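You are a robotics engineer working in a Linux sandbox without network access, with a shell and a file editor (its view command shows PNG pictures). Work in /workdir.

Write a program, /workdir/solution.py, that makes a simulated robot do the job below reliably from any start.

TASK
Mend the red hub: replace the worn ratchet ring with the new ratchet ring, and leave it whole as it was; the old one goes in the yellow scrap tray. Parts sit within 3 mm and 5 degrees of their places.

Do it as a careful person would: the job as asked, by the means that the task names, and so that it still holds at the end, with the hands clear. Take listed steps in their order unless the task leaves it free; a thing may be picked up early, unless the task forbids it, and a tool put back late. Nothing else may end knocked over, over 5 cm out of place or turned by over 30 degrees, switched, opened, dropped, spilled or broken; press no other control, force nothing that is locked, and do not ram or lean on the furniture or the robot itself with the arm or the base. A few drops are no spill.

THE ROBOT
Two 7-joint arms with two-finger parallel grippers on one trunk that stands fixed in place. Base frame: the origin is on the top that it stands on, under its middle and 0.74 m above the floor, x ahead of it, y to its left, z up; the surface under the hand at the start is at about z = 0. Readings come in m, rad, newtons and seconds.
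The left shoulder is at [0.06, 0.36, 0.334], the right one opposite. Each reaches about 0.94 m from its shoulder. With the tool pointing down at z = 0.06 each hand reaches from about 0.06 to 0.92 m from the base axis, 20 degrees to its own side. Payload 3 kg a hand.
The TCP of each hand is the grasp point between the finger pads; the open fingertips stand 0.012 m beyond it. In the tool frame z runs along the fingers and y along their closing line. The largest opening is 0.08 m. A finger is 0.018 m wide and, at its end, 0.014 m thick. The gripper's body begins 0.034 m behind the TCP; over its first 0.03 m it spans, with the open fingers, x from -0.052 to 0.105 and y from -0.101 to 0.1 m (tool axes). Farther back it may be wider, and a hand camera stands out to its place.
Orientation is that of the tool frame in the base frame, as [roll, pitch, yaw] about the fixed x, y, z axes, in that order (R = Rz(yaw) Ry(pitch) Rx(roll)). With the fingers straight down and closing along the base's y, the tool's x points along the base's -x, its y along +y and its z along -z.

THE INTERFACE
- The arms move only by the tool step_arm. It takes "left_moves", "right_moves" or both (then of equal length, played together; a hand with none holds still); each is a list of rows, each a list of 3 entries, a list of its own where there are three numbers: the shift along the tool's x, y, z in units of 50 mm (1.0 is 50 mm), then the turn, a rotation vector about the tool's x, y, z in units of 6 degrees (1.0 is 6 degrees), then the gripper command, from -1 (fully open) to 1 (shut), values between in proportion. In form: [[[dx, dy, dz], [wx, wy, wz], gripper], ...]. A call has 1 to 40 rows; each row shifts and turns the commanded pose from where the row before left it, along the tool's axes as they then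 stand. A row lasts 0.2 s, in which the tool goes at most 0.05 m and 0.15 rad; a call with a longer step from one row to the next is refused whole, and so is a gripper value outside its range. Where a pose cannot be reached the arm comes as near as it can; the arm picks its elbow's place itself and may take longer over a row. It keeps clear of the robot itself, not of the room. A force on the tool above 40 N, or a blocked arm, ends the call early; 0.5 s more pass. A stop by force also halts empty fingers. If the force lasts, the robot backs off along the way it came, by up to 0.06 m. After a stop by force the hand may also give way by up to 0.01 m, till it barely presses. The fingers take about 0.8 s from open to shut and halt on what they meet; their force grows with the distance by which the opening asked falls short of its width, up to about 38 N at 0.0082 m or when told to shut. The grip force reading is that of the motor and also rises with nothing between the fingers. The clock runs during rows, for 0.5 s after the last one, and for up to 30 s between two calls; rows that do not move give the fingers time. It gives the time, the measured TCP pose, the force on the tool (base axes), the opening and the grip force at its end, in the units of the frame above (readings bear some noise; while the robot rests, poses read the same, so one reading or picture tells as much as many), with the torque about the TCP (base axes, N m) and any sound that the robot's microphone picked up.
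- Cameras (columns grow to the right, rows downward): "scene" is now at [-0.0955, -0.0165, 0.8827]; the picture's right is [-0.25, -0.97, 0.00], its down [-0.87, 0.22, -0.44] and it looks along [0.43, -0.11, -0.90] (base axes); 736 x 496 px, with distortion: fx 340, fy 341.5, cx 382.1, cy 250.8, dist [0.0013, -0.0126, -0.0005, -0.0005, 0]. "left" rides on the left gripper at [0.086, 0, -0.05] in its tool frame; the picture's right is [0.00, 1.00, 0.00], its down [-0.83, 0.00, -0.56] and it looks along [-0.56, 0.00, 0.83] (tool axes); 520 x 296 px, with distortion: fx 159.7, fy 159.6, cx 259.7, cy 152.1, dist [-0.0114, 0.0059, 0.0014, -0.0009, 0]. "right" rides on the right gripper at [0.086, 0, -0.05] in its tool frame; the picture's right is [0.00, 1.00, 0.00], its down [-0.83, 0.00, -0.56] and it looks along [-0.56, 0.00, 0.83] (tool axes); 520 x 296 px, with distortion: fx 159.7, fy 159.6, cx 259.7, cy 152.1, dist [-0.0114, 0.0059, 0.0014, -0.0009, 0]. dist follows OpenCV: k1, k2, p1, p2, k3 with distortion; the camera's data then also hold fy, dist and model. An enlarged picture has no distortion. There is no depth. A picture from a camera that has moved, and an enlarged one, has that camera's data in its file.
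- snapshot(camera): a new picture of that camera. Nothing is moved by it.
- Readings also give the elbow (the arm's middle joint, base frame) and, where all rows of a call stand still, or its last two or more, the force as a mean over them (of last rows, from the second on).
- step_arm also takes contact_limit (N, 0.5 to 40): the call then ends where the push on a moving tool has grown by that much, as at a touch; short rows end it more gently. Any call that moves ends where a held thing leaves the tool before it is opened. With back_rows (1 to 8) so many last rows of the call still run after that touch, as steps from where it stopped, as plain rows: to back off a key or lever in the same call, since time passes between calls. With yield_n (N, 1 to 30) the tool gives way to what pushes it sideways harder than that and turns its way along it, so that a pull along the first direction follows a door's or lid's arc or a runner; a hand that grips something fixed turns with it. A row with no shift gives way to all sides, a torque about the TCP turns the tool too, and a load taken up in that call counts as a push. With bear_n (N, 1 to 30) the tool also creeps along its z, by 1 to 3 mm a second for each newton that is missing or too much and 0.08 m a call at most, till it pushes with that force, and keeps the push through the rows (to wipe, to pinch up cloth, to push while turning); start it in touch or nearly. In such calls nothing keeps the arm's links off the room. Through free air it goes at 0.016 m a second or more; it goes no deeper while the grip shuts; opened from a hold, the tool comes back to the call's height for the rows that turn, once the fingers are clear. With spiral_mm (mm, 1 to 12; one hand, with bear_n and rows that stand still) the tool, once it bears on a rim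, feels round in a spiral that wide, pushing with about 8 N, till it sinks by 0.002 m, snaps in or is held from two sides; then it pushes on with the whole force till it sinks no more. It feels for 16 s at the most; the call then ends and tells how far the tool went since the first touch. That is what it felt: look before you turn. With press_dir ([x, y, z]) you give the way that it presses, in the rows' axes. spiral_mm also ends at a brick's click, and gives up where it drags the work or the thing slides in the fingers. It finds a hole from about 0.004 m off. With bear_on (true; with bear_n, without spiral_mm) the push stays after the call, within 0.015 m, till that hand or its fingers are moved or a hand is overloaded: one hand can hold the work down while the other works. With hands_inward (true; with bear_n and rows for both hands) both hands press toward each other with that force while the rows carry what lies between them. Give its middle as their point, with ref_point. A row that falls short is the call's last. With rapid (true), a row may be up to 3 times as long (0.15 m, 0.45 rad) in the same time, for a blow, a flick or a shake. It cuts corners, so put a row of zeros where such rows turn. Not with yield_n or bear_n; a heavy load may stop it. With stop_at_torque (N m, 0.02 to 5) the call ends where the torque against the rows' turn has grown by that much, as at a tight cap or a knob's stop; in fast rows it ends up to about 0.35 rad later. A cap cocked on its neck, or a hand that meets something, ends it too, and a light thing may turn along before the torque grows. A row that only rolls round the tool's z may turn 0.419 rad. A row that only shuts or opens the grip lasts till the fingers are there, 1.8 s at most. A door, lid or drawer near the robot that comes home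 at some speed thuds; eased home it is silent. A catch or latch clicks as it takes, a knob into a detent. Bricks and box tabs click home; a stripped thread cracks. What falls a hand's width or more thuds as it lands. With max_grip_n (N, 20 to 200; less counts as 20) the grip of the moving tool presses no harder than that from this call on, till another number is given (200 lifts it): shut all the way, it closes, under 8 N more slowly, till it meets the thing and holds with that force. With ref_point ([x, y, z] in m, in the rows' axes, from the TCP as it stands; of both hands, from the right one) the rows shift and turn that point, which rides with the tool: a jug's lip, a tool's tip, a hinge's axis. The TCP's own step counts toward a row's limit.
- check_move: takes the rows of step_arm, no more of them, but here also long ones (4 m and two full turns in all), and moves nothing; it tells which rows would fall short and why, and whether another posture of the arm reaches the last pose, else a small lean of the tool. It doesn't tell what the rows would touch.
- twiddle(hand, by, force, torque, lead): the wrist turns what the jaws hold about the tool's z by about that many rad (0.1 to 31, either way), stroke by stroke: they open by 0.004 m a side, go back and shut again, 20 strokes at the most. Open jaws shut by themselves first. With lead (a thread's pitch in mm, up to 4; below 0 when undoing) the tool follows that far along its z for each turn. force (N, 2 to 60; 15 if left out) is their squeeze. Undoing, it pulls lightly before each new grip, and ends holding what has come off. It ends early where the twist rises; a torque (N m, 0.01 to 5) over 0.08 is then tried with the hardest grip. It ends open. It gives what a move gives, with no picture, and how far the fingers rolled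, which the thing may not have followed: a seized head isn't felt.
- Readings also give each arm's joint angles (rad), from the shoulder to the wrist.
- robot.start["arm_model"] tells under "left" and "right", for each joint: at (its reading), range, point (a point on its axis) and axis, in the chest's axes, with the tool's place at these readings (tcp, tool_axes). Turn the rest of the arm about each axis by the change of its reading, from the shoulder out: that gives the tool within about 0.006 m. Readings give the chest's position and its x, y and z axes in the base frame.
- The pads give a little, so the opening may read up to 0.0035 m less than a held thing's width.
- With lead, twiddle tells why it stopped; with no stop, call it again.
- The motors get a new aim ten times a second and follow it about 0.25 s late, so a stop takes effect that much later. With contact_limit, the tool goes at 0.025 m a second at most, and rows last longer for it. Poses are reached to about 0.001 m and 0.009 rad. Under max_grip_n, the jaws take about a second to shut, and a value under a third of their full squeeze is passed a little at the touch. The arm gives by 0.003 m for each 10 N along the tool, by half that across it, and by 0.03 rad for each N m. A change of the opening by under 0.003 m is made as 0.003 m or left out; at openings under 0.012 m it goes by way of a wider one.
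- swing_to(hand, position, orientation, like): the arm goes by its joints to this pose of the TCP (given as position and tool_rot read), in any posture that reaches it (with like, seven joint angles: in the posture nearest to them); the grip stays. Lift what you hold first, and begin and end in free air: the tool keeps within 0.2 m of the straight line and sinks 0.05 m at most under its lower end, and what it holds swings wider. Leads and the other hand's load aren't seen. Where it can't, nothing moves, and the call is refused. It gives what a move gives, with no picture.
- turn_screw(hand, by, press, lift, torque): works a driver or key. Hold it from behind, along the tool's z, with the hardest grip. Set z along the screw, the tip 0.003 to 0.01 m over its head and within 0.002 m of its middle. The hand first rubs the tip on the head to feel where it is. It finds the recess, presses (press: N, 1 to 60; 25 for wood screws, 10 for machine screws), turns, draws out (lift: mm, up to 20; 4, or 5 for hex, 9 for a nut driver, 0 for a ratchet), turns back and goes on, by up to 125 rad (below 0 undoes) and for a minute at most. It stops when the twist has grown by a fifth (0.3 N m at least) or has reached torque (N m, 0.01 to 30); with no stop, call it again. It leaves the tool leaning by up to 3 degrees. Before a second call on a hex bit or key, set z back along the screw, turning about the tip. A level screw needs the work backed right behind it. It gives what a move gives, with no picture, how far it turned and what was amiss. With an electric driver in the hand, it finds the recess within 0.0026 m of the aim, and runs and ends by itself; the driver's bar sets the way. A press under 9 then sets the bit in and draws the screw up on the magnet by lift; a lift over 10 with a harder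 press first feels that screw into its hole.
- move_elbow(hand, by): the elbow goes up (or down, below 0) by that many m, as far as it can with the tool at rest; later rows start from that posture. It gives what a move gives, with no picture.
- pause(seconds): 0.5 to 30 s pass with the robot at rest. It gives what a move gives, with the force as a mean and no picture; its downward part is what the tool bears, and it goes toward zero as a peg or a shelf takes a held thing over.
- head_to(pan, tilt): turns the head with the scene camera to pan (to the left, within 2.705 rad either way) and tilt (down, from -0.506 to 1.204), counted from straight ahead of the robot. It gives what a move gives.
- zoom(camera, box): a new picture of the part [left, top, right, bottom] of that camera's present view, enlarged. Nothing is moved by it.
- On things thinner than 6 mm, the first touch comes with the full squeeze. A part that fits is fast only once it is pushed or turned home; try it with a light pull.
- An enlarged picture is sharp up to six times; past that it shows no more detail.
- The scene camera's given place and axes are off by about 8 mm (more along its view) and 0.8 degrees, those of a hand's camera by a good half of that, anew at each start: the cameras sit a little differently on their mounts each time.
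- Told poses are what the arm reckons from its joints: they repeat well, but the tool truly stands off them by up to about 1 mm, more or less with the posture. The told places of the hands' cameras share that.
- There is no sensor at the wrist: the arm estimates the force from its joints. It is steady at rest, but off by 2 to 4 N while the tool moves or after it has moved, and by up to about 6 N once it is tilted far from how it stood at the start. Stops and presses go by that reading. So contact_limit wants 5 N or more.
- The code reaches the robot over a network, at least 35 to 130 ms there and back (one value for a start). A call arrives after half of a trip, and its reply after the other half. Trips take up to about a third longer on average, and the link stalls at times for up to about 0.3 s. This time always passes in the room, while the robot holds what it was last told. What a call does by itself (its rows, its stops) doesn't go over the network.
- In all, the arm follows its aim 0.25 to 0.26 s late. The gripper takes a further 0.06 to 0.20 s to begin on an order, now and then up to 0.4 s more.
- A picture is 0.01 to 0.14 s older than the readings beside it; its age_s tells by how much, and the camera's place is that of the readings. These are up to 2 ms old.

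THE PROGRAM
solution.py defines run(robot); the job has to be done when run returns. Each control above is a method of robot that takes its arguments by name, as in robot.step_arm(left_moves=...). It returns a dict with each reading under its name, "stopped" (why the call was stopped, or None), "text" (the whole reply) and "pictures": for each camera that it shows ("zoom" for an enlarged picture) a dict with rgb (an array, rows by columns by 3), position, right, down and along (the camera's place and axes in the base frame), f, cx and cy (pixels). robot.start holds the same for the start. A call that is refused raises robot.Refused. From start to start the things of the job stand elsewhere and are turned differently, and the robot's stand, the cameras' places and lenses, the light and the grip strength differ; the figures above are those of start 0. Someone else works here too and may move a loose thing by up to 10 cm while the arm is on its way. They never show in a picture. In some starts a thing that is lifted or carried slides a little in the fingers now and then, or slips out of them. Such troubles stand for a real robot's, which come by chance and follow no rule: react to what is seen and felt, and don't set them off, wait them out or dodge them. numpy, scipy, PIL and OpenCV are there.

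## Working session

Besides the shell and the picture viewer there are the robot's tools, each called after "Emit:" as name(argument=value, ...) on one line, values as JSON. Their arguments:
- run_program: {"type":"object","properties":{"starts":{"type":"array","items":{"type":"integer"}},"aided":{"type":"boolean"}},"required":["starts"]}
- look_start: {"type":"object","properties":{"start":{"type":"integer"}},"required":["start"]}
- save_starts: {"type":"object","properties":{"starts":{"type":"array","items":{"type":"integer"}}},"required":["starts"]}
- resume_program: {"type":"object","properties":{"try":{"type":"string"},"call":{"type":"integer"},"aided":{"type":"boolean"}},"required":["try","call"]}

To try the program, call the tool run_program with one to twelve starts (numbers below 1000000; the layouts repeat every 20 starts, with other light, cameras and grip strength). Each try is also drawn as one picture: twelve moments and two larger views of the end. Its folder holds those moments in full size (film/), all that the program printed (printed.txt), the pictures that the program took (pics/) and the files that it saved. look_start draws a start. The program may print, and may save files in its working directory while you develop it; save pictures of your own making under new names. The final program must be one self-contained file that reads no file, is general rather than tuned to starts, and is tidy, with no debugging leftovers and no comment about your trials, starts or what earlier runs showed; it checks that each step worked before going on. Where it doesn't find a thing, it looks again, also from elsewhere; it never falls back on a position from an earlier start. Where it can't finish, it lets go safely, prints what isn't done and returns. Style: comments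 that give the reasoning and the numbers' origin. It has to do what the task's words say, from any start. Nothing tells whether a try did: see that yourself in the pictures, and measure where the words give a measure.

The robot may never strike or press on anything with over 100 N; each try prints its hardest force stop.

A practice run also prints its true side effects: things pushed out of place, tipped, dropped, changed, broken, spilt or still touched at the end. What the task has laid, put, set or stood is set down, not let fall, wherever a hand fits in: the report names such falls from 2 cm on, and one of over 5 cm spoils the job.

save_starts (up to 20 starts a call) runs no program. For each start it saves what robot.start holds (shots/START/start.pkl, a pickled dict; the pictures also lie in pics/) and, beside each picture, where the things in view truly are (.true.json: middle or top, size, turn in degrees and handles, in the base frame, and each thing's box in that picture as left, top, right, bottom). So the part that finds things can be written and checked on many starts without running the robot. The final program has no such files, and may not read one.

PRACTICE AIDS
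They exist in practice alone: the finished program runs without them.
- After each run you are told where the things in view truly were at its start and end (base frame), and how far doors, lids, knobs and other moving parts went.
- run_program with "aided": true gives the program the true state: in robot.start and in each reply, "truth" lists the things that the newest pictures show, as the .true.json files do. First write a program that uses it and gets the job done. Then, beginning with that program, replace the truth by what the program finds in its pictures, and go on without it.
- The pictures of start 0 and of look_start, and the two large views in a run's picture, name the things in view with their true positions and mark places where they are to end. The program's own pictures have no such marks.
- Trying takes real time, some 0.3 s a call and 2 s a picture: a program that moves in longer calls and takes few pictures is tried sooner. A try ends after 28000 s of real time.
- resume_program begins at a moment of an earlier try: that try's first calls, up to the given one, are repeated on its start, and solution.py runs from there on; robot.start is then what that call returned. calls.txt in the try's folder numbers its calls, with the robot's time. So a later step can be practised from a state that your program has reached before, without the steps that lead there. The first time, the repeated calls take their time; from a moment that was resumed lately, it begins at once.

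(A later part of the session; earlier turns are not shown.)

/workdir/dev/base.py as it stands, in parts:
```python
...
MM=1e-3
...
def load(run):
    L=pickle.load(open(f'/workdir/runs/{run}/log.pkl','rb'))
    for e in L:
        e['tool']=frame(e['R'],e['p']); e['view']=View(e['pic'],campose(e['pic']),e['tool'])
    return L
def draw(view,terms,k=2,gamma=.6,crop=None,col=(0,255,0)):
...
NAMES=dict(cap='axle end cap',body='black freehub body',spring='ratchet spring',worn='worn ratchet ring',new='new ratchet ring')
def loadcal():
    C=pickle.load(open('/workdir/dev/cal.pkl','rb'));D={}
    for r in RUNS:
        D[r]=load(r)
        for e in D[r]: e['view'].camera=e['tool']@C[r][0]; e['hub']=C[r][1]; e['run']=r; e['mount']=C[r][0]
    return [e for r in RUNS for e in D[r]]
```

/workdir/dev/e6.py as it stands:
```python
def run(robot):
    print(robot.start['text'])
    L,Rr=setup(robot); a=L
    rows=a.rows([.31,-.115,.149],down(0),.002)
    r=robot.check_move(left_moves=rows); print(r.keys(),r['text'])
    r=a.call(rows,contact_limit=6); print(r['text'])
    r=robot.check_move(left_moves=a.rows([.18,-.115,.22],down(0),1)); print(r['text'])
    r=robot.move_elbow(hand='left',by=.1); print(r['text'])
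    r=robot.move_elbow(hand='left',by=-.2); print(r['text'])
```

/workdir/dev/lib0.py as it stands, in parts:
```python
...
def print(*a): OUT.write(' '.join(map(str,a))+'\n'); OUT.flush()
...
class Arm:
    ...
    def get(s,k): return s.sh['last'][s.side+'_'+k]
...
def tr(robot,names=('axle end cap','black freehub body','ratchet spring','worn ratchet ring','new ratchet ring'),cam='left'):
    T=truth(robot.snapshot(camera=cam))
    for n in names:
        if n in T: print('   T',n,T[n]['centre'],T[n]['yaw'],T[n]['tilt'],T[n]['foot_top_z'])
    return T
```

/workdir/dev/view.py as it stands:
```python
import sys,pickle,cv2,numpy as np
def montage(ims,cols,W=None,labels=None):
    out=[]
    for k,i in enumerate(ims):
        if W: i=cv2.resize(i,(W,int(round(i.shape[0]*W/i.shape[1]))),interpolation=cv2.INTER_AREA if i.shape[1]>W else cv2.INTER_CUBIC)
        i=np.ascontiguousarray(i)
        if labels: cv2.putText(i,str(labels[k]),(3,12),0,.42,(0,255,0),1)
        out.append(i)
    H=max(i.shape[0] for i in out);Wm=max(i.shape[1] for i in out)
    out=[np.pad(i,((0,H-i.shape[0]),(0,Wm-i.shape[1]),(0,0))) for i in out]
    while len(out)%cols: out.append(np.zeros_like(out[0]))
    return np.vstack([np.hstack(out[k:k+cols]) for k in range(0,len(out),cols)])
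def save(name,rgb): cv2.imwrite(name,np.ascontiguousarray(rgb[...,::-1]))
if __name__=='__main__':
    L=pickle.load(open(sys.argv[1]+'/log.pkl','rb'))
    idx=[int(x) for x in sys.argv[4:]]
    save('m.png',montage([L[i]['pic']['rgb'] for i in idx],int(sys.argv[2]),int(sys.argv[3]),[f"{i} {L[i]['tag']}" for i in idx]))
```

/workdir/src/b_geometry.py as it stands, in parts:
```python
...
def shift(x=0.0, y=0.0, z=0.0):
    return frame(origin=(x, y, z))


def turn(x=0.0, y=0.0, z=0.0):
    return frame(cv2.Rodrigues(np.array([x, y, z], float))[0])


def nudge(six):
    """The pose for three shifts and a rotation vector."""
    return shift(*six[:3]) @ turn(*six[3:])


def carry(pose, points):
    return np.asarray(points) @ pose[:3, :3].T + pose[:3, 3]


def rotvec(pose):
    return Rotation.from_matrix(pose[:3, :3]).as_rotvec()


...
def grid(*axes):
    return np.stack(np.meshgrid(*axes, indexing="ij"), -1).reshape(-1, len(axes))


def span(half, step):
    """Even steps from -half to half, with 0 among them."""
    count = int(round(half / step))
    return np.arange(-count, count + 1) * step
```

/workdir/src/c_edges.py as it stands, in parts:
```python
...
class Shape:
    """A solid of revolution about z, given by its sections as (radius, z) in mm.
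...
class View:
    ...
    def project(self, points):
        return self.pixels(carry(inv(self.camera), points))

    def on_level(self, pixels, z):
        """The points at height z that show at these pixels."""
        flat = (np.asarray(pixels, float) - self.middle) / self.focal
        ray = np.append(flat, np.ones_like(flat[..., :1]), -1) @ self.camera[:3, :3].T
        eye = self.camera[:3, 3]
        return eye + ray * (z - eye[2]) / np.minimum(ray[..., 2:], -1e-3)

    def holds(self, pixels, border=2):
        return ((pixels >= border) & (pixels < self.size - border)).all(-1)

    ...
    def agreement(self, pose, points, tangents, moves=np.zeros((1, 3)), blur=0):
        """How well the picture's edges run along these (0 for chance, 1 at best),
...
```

View /workdir/m.png

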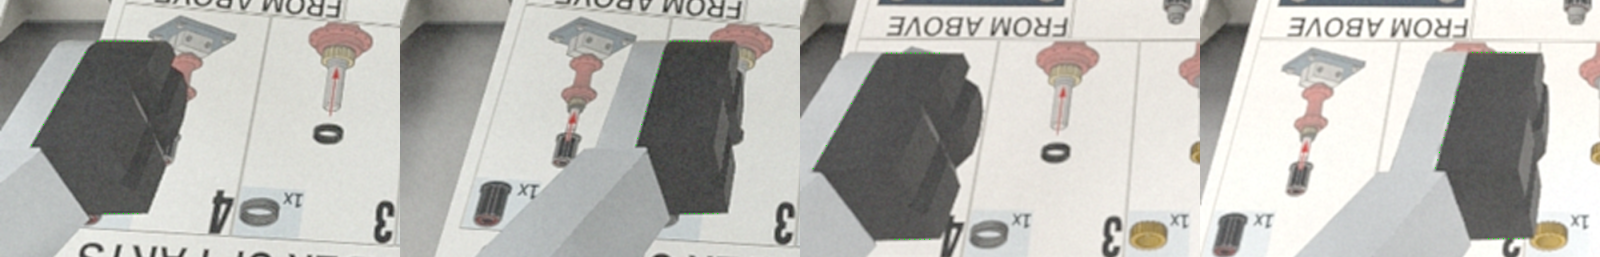

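```bash
cd /workdir && rm -f m.png && cat > dev/shapes.py <<'EOF'
HUB_S=[[(0,105),(29,105),(29,108),(21.2,108),(21.2,117),(20,118),(15.2,118),(15.2,119),(9.5,119),(9.5,131.5),(7.5,134.5),(7.5,168),(6.1,170),(0,170)]]
S=dict(ring=[[(10,0.5),(14.6,0.5),(14.6,9),(10,9)]],
 spring=[[(11,0),(13,0),(13,6.5),(11,6.5)]],
 body=[[(16,0),(20,0),(20,4.5),(17.3,4.5),(17.3,38.5),(15.5,40),(13.2,40),(9.2,40),(7.9,40),(7.9,17),(16,17)]],
 cap=[[(7.6,0),(11,0),(11,10),(9.5,11.5),(9.5,16),(6,16),(6,10),(7.6,10)]])
S['new']=S['worn']=S['ring']
SH={k:Shape(*v) for k,v in S.items()}
EOF
cat > t.py <<'EOF'
exec(open('dev/base.py').read());exec(open('dev/shapes.py').read())
import time
E=loadcal()
ims=[];seen={}
NOM=dict(cap=14,body=30,spring=13.5,worn=17.5,new=16.5)
for e in E:
    if not e['tag'].startswith('held') or e['opening']<.01: continue
    n=e['tag'].split()[1]; sh=SH[n]; v=e['view']; t=e['truth'].get(NAMES[n])
    t0=time.time()
    P0=shift(z=NOM[n]*MM)@turn(y=np.pi); cam=inv(e['mount']); best=(-1,)
    def edges(P):
        p,tn=sh.edges((inv(P)@e['mount'])[:3,3]); k=np.abs(carry(P,p)[:,1])<sh.radius*.85; return p[k],tn[k]
    mv=grid(span(.007,.0005),[0],span(.014,.0005))
    for pitch in np.radians(span(15,5)):
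        P=turn(y=pitch)@P0; sc=v.agreement(cam@P,*edges(P),mv@cam[:3,:3].T,1)
        if sc.max()>best[0]: best=(sc.max(),shift(*mv[sc.argmax()])@P,pitch)
    P=best[1]; ed=edges(P); mid=shift(z=sh.high/2)
    f=lambda x:P@mid@nudge(np.r_[x,0])@inv(mid)
    x=fit(lambda x:[(v,cam@f(x),*ed)],np.zeros(5),[.002,.001,.002,.03,.06],reaches=(4,3,2,2))
    P=f(x); sc=v.agreement(cam@P,*ed)[0]
    c=(P@mid)[:3,3]*1000; tr=carry(inv(e['tool']),t['centre'])*1000 if t else np.zeros(3)
    seen.setdefault(n,[]).append(np.r_[c-tr,np.degrees(P[:2,2]),sc,t['tilt'] if t else -1])
    if len(seen[n])in(1,4): ims.append(draw(v,[(cam@P,ed[0])],2,crop=(400,400)))
for n in seen:
    a=np.array(seen[n]); print(n,len(a),'mean',a.mean(0),'sd',a.std(0),'minsc',a[:,5].min().round(2))
print(np.array(seen['spring']))
print(time.time()-t0)
save('m.png',montage(ims,5,310))
EOF
time python3 t.py
```

```text
cap 20 mean [-0.17 -0.17 -0.33  0.07  0.09  0.56  0.05] sd [0.56 0.44 0.44 0.25 0.26 0.04 0.22] minsc 0.46
spring 15 mean [-1.86  0.07  9.09 -0.58 -0.08  0.5  -0.27] sd [ 4.65  0.32  9.29 10.01  0.46  0.21  0.44] minsc 0.13
worn 8 mean [-0.19 -0.17 -0.71 -1.51 -0.16  0.49  0.12] sd [3.48 0.44 3.41 3.49 0.19 0.04 0.33] minsc 0.42
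new 8 mean [-0.02 -0.23  0.4  -0.36 -0.08  0.59  0.  ] sd [0.51 0.38 0.44 0.45 0.12 0.02 0.  ] minsc 0.57
body 17 mean [ 0.29 -0.03 -0.16 -1.03 -0.14  0.39  0.12] sd [2.23 0.47 2.23 1.6  0.25 0.1  0.32] minsc 0.17
[[  4.84   0.16  24.33 -14.93  -0.62   0.16  -1.  ]
 [  4.83   0.04  24.04 -14.38  -0.23   0.13  -1.  ]
 [  2.18  -0.15  23.83 -15.14   0.54   0.17  -1.  ]
 [  3.4   -0.26  24.17 -15.29   0.07   0.15  -1.  ]
 [ -7.63  -0.41   4.99   4.15   0.13   0.68   0.  ]
 [  0.16   0.89  -0.71   0.06  -0.4    0.69   0.  ]
 [ -4.71   0.03   5.36  10.59   0.26   0.63   0.  ]
 [ -7.13  -0.04   4.23  -1.08  -1.09   0.63   0.  ]
 [  2.06   0.18  -1.     0.3    0.11   0.62   0.  ]
 [ -1.07  -0.28   3.35  14.29   0.47   0.59   0.  ]
 [ -6.98  -0.1    5.18   4.1   -0.3    0.65   0.  ]
 [ -7.23   0.56   6.2    5.05  -0.43   0.57   0.  ]
 [ -2.22   0.11   3.95  -4.77  -0.46   0.63   0.  ]
 [ -8.39   0.31   6.69   4.42   0.5    0.64   0.  ]
 [  0.     0.07   1.73  13.98   0.29   0.6    0.  ]]
0.09508204460144043
real	0m14.689s
user	0m13.780s
sys	0m1.857s
```

View /workdir/m.png

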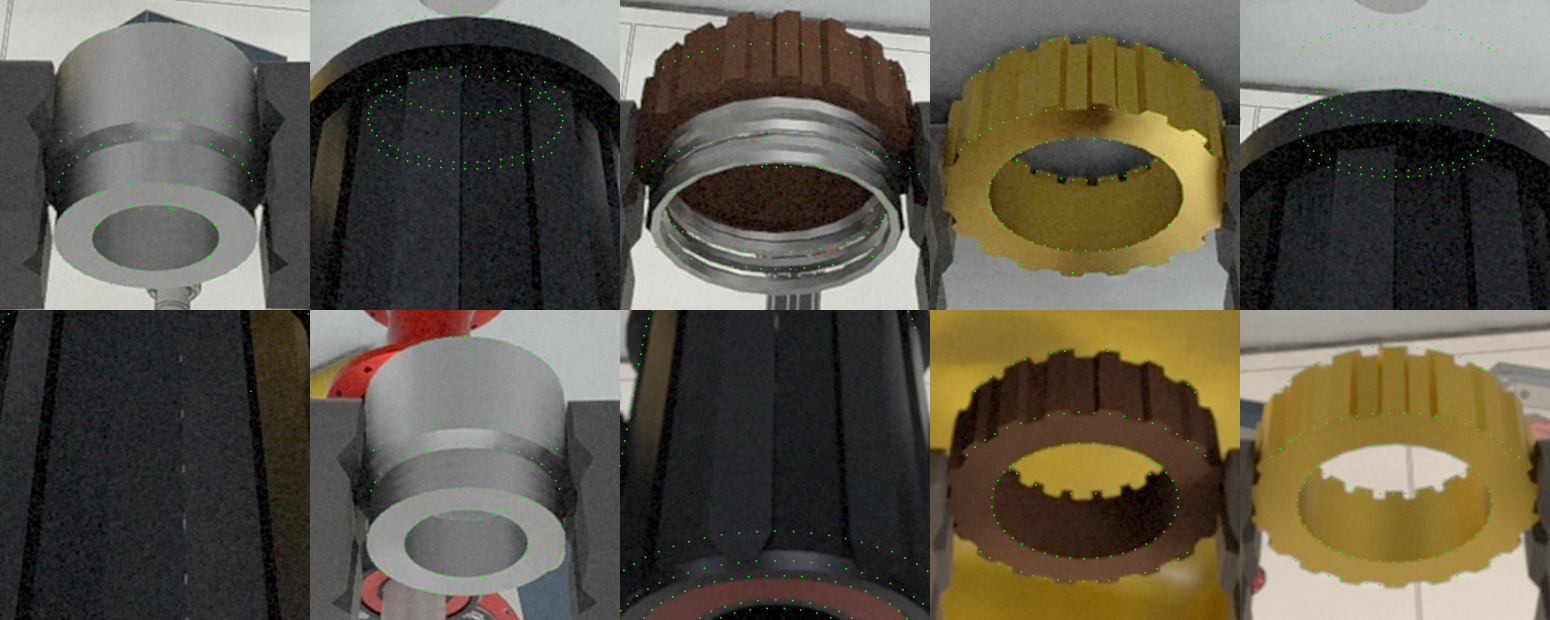

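```bash
cd /workdir && cat > t.py <<'EOF'
exec(open('dev/base.py').read());exec(open('dev/shapes.py').read())
E=loadcal()
ims=[]
for e in E:
    t=e['truth'].get(NAMES['spring'])
    if e['tag'] in('held spring','table spring','hub after off body','hub after on spring') and t:
        v=e['view'];c=np.array(t['centre'])
        u=v.project(c); r=v.focal*.018/norm(c-v.camera[:3,3])*1.15
        if not v.holds(u,r*.7):continue
        im=cv2.getRectSubPix((255*(v.rgb/255.)**.7).astype('uint8'),(int(2*r),int(2*r)),tuple(map(float,u)))
        ims.append((e['tag'],im,f"{e['run'][9:]} y{t['yaw']} {np.degrees(rotvec(e['tool']@turn(y=np.pi))[2]):.0f}"))
sel=[i for i in ims if i[0]=='held spring'][:10:2]+[i for i in ims if i[0]=='table spring'][:2]+[i for i in ims if i[0].startswith('hub')][:3]
save('m.png',montage([i[1] for i in sel],5,310,[i[2] for i in sel]))
EOF
python3 t.py && echo ok
```

```text
ok
```

View /workdir/m.png

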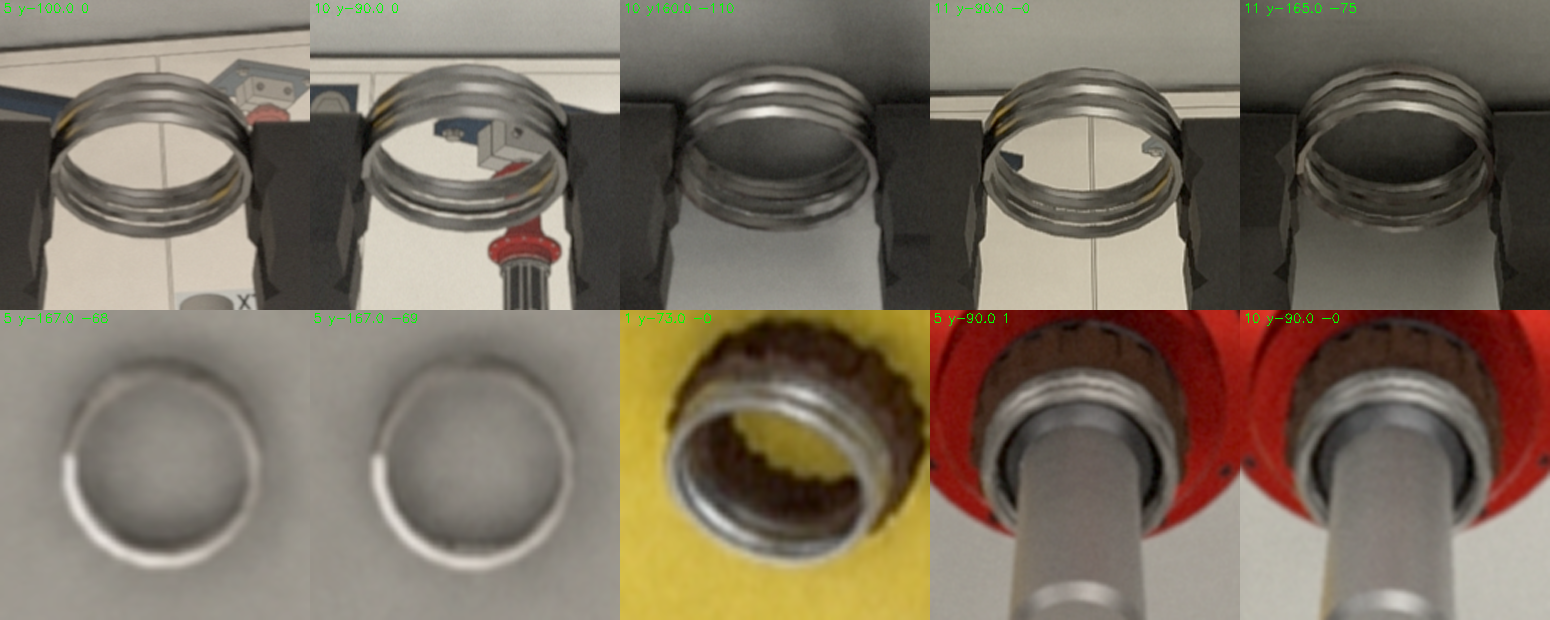

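```bash
cd /workdir && cat > t.py <<'EOF'
exec(open('dev/base.py').read());exec(open('dev/shapes.py').read())
E=loadcal()
def items(n):
    out=[]
    for e in E:
        t=e['truth'].get(NAMES[n])
        if t and t['tilt']==0 and e['tag'] in('held '+n,'table '+n,'lost '+n):
            P=shift(*t['centre'][:2],t['centre'][2]-dict(spring=.0035,cap=.008,body=.02).get(n,.0045))
            if t['foot_top_z'][0]==0: P[2,3]=0
            if e['tag'][0]=='h' and norm(t['centre']-e['p'])>.03: continue
            if e['view'].holds(e['view'].project(t['centre']),20): out.append((e,P))
    return out
it=items('spring');print(len(it))
import itertools
best=[]
mv=grid(span(.001,.0005),span(.001,.0005),span(.0005,.0005))
for ri,ro,z0,z1 in itertools.product((10.5,11,11.5),(12,12.5,13),(0,.5,1),(6,6.5,7)):
    sh=Shape([(ri,z0),(ro,z0),(ro,z1),(ri,z1)]);s=[]
    for e,P in it:
        v=e['view'];ed=sh.edges((inv(P)@v.camera)[:3,3]);c=inv(v.camera)
        s.append(v.agreement(c@P,*ed,mv@c[:3,:3].T).max())
    best.append((np.mean(s).round(3),np.min(s).round(2),ri,ro,z0,z1))
for b in sorted(best)[::-1][:8]: print(*b)
EOF
time python3 t.py
```

```text
15
0.685 0.57 11.5 12 0 7
0.681 0.55 11.5 12.5 0 6.5
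0.679 0.53 11 12 0.5 7
0.676 0.58 11.5 12.5 1 7
0.676 0.55 11.5 12.5 0.5 7
0.675 0.58 11.5 12.5 0.5 6.5
0.673 0.58 11.5 12.5 0 6
0.668 0.58 11 12 1 7
real	0m5.679s
user	0m4.976s
sys	0m0.904s
```

```bash
cd /workdir && cat > t.py <<'EOF'
exec(open('dev/base.py').read());exec(open('dev/shapes.py').read())
E=loadcal()
NOM=dict(cap=14,body=30,spring=13.5,worn=17.5,new=16.5)
def test(n,sh,lim,pen):
  res=[]
  for e in E:
    if e['tag']!='held '+n or e['opening']<.01: continue
    v=e['view']; t=e['truth'].get(NAMES[n])
    if not t or norm(t['centre']-e['p'])>.03: continue
    P0=shift(z=NOM[n]*MM)@turn(y=np.pi); cam=inv(e['mount']); best=(-1,);mid=shift(z=sh.high/2)
    def edges(P):
        p,tn=sh.edges((inv(P)@e['mount'])[:3,3]); k=np.abs(carry(P,p)[:,1])<sh.radius*lim; return p[k],tn[k]
    mv=grid(span(.007,.0005),span(.0005,.0005),span(.012,.0005))
    for pitch in np.radians(span(15,5)):
        P=P0@mid@turn(y=pitch)@inv(mid); sc=v.agreement(cam@P,*edges(P),mv@cam[:3,:3].T,1)-pen*(np.abs(mv[:,0])/.007+abs(pitch)/.26)
        if sc.max()>best[0]: best=(sc.max(),shift(*mv[sc.argmax()])@P,pitch)
    P=best[1]; ed=edges(P)
    f=lambda x:P@mid@nudge(np.r_[x,0])@inv(mid)
    x=fit(lambda x:[(v,cam@f(x),*ed)],np.zeros(5),[.001,.001,.001,.02,.04],reaches=(3,2,2))
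    P=f(x); sc=v.agreement(cam@P,*ed)[0]
    c=(P@mid)[:3,3]*1000; tr=carry(inv(e['tool']),t['centre'])*1000
    res.append(np.r_[c-tr,np.degrees(P[:2,2]),sc])
  a=np.array(res); print(n,lim,pen,len(a),'mean',a.mean(0),'sd',a.std(0),'max',np.abs(a).max(0)[[0,2,3]],'minsc',a[:,5].min().round(2))
for prof in ([(11.5,0.2),(12.4,0.2),(12.4,6.7),(11.5,6.7)],[(11.3,0.5),(12.6,0.5),(12.6,6.7),(11.3,6.7)],[(11,0.5),(12.8,0.7),(12.8,6.5),(11,6.5)]):
    for pen in(0,.04): test('spring',Shape(prof),1.1,pen)
for n in('cap','new','worn','body'): test(n,SH[n],1.1,.04)
EOF
time python3 t.py
```

```text
spring 1.1 0 11 mean [-1.89  0.06  1.41 -0.4  -0.32  0.7 ] sd [1.11 0.41 1.26 1.41 0.44 0.06] max [4.04 4.67 4.8 ] minsc 0.57
spring 1.1 0.04 11 mean [-1.53  0.09  1.05 -0.01 -0.4   0.7 ] sd [0.94 0.42 0.74 0.19 0.38 0.06] max [4.04 2.63 0.39] minsc 0.56
spring 1.1 0 11 mean [-1.34  0.07  1.1   0.59 -0.02  0.68] sd [1.86 0.37 1.3  0.42 0.29 0.05] max [5.   4.27 1.18] minsc 0.58
spring 1.1 0.04 11 mean [-0.3   0.08  0.45  0.65 -0.14  0.68] sd [0.55 0.39 0.29 0.26 0.14 0.04] max [1.23 0.85 1.08] minsc 0.58
spring 1.1 0 11 mean [-1.91  0.03  1.62  0.82 -0.02  0.63] sd [1.89 0.44 1.66 1.38 0.39 0.04] max [6.44 5.6  4.99] minsc 0.59
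spring 1.1 0.04 11 mean [-0.78  0.05  0.83  0.79 -0.08  0.63] sd [0.7  0.41 0.76 1.26 0.33 0.04] max [1.9  2.36 4.7 ] minsc 0.59
cap 1.1 0.04 20 mean [-0.28 -0.17 -0.27  0.11  0.09  0.53] sd [0.64 0.43 0.48 0.28 0.23 0.04] max [2.65 1.25 1.19] minsc 0.44
new 1.1 0.04 8 mean [-0.09 -0.2   0.44 -0.28 -0.1   0.58] sd [0.46 0.35 0.44 0.38 0.2  0.02] max [0.9  1.37 0.83] minsc 0.55
worn 1.1 0.04 8 mean [ 0.47 -0.22 -0.67  0.25  0.02  0.48] sd [0.6  0.42 0.95 1.47 0.29 0.04] max [1.31 2.46 4.05] minsc 0.43
body 1.1 0.04 17 mean [ 0.25 -0.06 -0.36 -0.32 -0.03  0.43] sd [0.72 0.48 0.81 1.1  0.23 0.11] max [1.3  2.18 4.38] minsc 0.18
real	0m51.890s
user	0m49.512s
sys	0m5.518s
```

```bash
cd /workdir
df -h /workdir | tail -1; grep -h "fall short" runs/00*/out.txt | head -3 | cut -c1-400; grep -n "check_move" -A3 dev/e6.py dev/e7.py | head -20 | cut -c1-220; cat > t.py <<'EOF'
exec(open('dev/base.py').read())
s=pickle.load(open('shots/0/start.pkl','rb'))
for side in('left','right'):
    m=s['arm_model'][side]; print({k:np.round(v,3).tolist() for k,v in m.items()})
print(s.keys())
P=np.array([np.r_[(t:=pickle.load(open(f'shots/{i}/start.pkl','rb')))['left_position'],t['right_position']] for i in range(20)])
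print(P.min(0),P.max(0))
E=loadcal();print(E[0]['keys'])
# plate size
for e in [e for e in E if e['tag']=='cal'][3::8]:
    v=e['view'];c=v.rgb.astype(float)+4;m=(c[...,2]/c[...,0]>1.25).astype('uint8')
    n,l,st,_=cv2.connectedComponentsWithStats(cv2.morphologyEx(m,cv2.MORPH_CLOSE,np.ones((5,5))))
    px=np.argwhere(l==1+st[1:,4].argmax())[:,::-1]
    print([ (z,np.round(np.r_[cv2.minAreaRect(((v.on_level(px,z)-e['hub'])[:,:2]*1000).astype('float32'))[:2]],1).tolist()) for z in(.006,.01)])
EOF
python3 t.py
```

```text
/dev/vda        252G  1.7G   80G   3% /
dict_keys(['stopped', 'text', 'left hand would fall short', 'pictures']) left hand would fall short: row 5, 22, 28, 35 (row 5: joint 1 at its end (1 is at the shoulder); short by 0.003 m and 0.0 rad; another posture of the arm reaches the last pose)
left hand would fall short: row 1 (row 1: joint 1 at its end (1 is at the shoulder); short by 0.112 m and 0.017 rad; another posture of the arm reaches the last pose)
dev/e6.py:5:    r=robot.check_move(left_moves=rows); print(r.keys(),r['text'])
dev/e6.py-6-    r=a.call(rows,contact_limit=6); print(r['text'])
dev/e6.py:7:    r=robot.check_move(left_moves=a.rows([.18,-.115,.22],down(0),1)); print(r['text'])
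dev/e6.py-8-    r=robot.move_elbow(hand='left',by=.1); print(r['text'])
dev/e6.py-9-    r=robot.move_elbow(hand='left',by=-.2); print(r['text'])Traceback (most recent call last):
  File "/workdir/t.py", line 4, in <module>
    m=s['arm_model'][side]; print({k:np.round(v,3).tolist() for k,v in m.items()})
                                     ~~~~~~~~^^^^^
    return _wrapfunc(a, 'round', decimals=decimals, out=out)
    return _wrapit(obj, method, *args, **kwds)
    result = getattr(arr, method)(*args, **kwds)
numpy._core._exceptions._UFuncOutputCastingError: Cannot cast ufunc 'multiply' output from dtype('float64') to dtype('bool') with casting rule 'same_kind'
```

```bash
cd /workdir && sed -i "s/print({k:np.round(v,3).tolist() for k,v in m.items()})/print(m)/" t.py && python3 t.py | cut -c1-1100; sed -n 1,4p runs/008_start10/out.txt | cut -c1-200; grep -n "dict_keys" -A2 runs/008_start10/out.txt | cut -c1-200
```

```text
{'at': [0.71367, 0.14573, 0.10681, 1.6338, -0.01588, 1.36328, 0.82275], 'range': [[-2.86234, 2.86234], [-1.72788, 1.72788], [-2.86234, 2.86234], [0.10472, 3.03687], [-2.86234, 2.86234], [-0.57596, 3.12414], [-3.64774, 2.07694]], 'point': [[0.06, 0.36, 0.0], [0.06, 0.36, 0.0], [0.0947, 0.33, 0.3127], [0.1503, 0.2702, 0.3008], [0.4185, -0.0168, 0.3023], [0.4185, -0.0168, 0.3023], [0.4783, -0.0812, 0.1953]], 'axis': [[0.0, 0.0, -1.0], [0.6546, 0.756, 0.0], [-0.1097, 0.095, -0.9894], [0.7306, 0.6827, -0.0155], [-0.6657, 0.7171, 0.2063], [0.7329, 0.6804, 0.0001], [0.0001, -0.0002, 1.0]], 'slides': [False, False, False, False, False, False, False], 'tcp': [0.4783, -0.0812, 0.0953], 'tool_axes': [[-1.0, -0.0002, 0.0001], [-0.0002, 1.0, 0.0002], [-0.0001, 0.0002, -1.0]]}
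{'at': [-0.4002, -0.5154, -0.04503, 2.49565, -0.01972, 1.16344, -0.42324], 'range': [[-2.86234, 2.86234], [-1.72788, 1.72788], [-2.86234, 2.86234], [0.10472, 3.03687], [-2.86234, 2.86234], [-0.57596, 3.12414], [-3.64774, 2.07694]], 'point': [[0.06, -0.36, 0.0], [0.06, -0.36, 0.0], [-0.0834, -0.2993, 0.275], [-0.0188, -0.3307, 0.3156], [0.3304, -0.4929, 0.2383], [0.3304, -0.4929, 0.2383], [0.4103, -0.5292, 0.1311]], 'axis': [[0.0, 0.0, 1.0], [0.3896, 0.921, 0.0], [-0.4539, 0.192, 0.8701], [0.4252, 0.9048, 0.0222], [0.8339, -0.3821, -0.3984], [0.4181, 0.9084, 0.004], [-0.0004, 0.0046, -1.0]], 'slides': [False, False, False, False, False, False, False], 'tcp': [0.4103, -0.5287, 0.0311], 'tool_axes': [[-1.0, 0.0081, 0.0005], [0.0082, 1.0, 0.0046], [-0.0004, 0.0046, -1.0]]}
dict_keys(['stopped', 'text', 'time', 'left_position', 'left_tool_rot', 'left_force', 'left_torque', 'left_opening', 'left_grip_force', 'left_joint angles', 'left_elbow', 'right_position', 'right_tool_rot', 'right_force', 'right_torque', 'right_opening', 'right_grip_force', 'right_joint angles', 'right_elbow', 'chest position', 'chest axes', 'head pan, tilt', 'pictures', 'arm_model'])
[ 0.41 -0.09  0.37  0.29 -0.55  0.36] [ 0.64  0.34  0.46  0.6  -0.11  0.46]
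['stopped', 'text', '2.19 times; it has an f, cx and cy of its own', 'truth', 'pictures']
[(0.006, [0.2, -0.5, 90.0, 120.9]), (0.01, [-0.5, -0.5, 88.9, 119.4])]
[(0.006, [-6.5, -0.1, 74.8, 120.2]), (0.01, [-7.1, -0.1, 73.9, 118.8])]
[(0.006, [-0.3, -0.1, 120.0, 89.2]), (0.01, [-1.0, -0.0, 118.6, 88.2])]
[(0.006, [-7.8, 0.1, 119.3, 71.9]), (0.01, [-8.4, 0.1, 117.9, 71.1])]
time: 161.1
left_position: [0.3105, -0.115, 0.22]
left_tool_rot: [3.14, 0.009, -3.138]
left_force: [-1.0, 1.4, 0.9]
22:dict_keys(['stopped', 'text', 'left hand would fall short', 'pictures']) left hand would fall short: row 5, 22, 28, 35 (row 5: joint 1 at its end (1 is at the shoulder); short by 0.003 m and 0.0 ra
23- t162.7 l [ 0.312  -0.1147  0.2129] e[ 2.   0.3 63.9] r[-7. -5. 11.] F[0.4, 1.4, -0.8] op 0.0347 39.1 
24-time: 162.7
```

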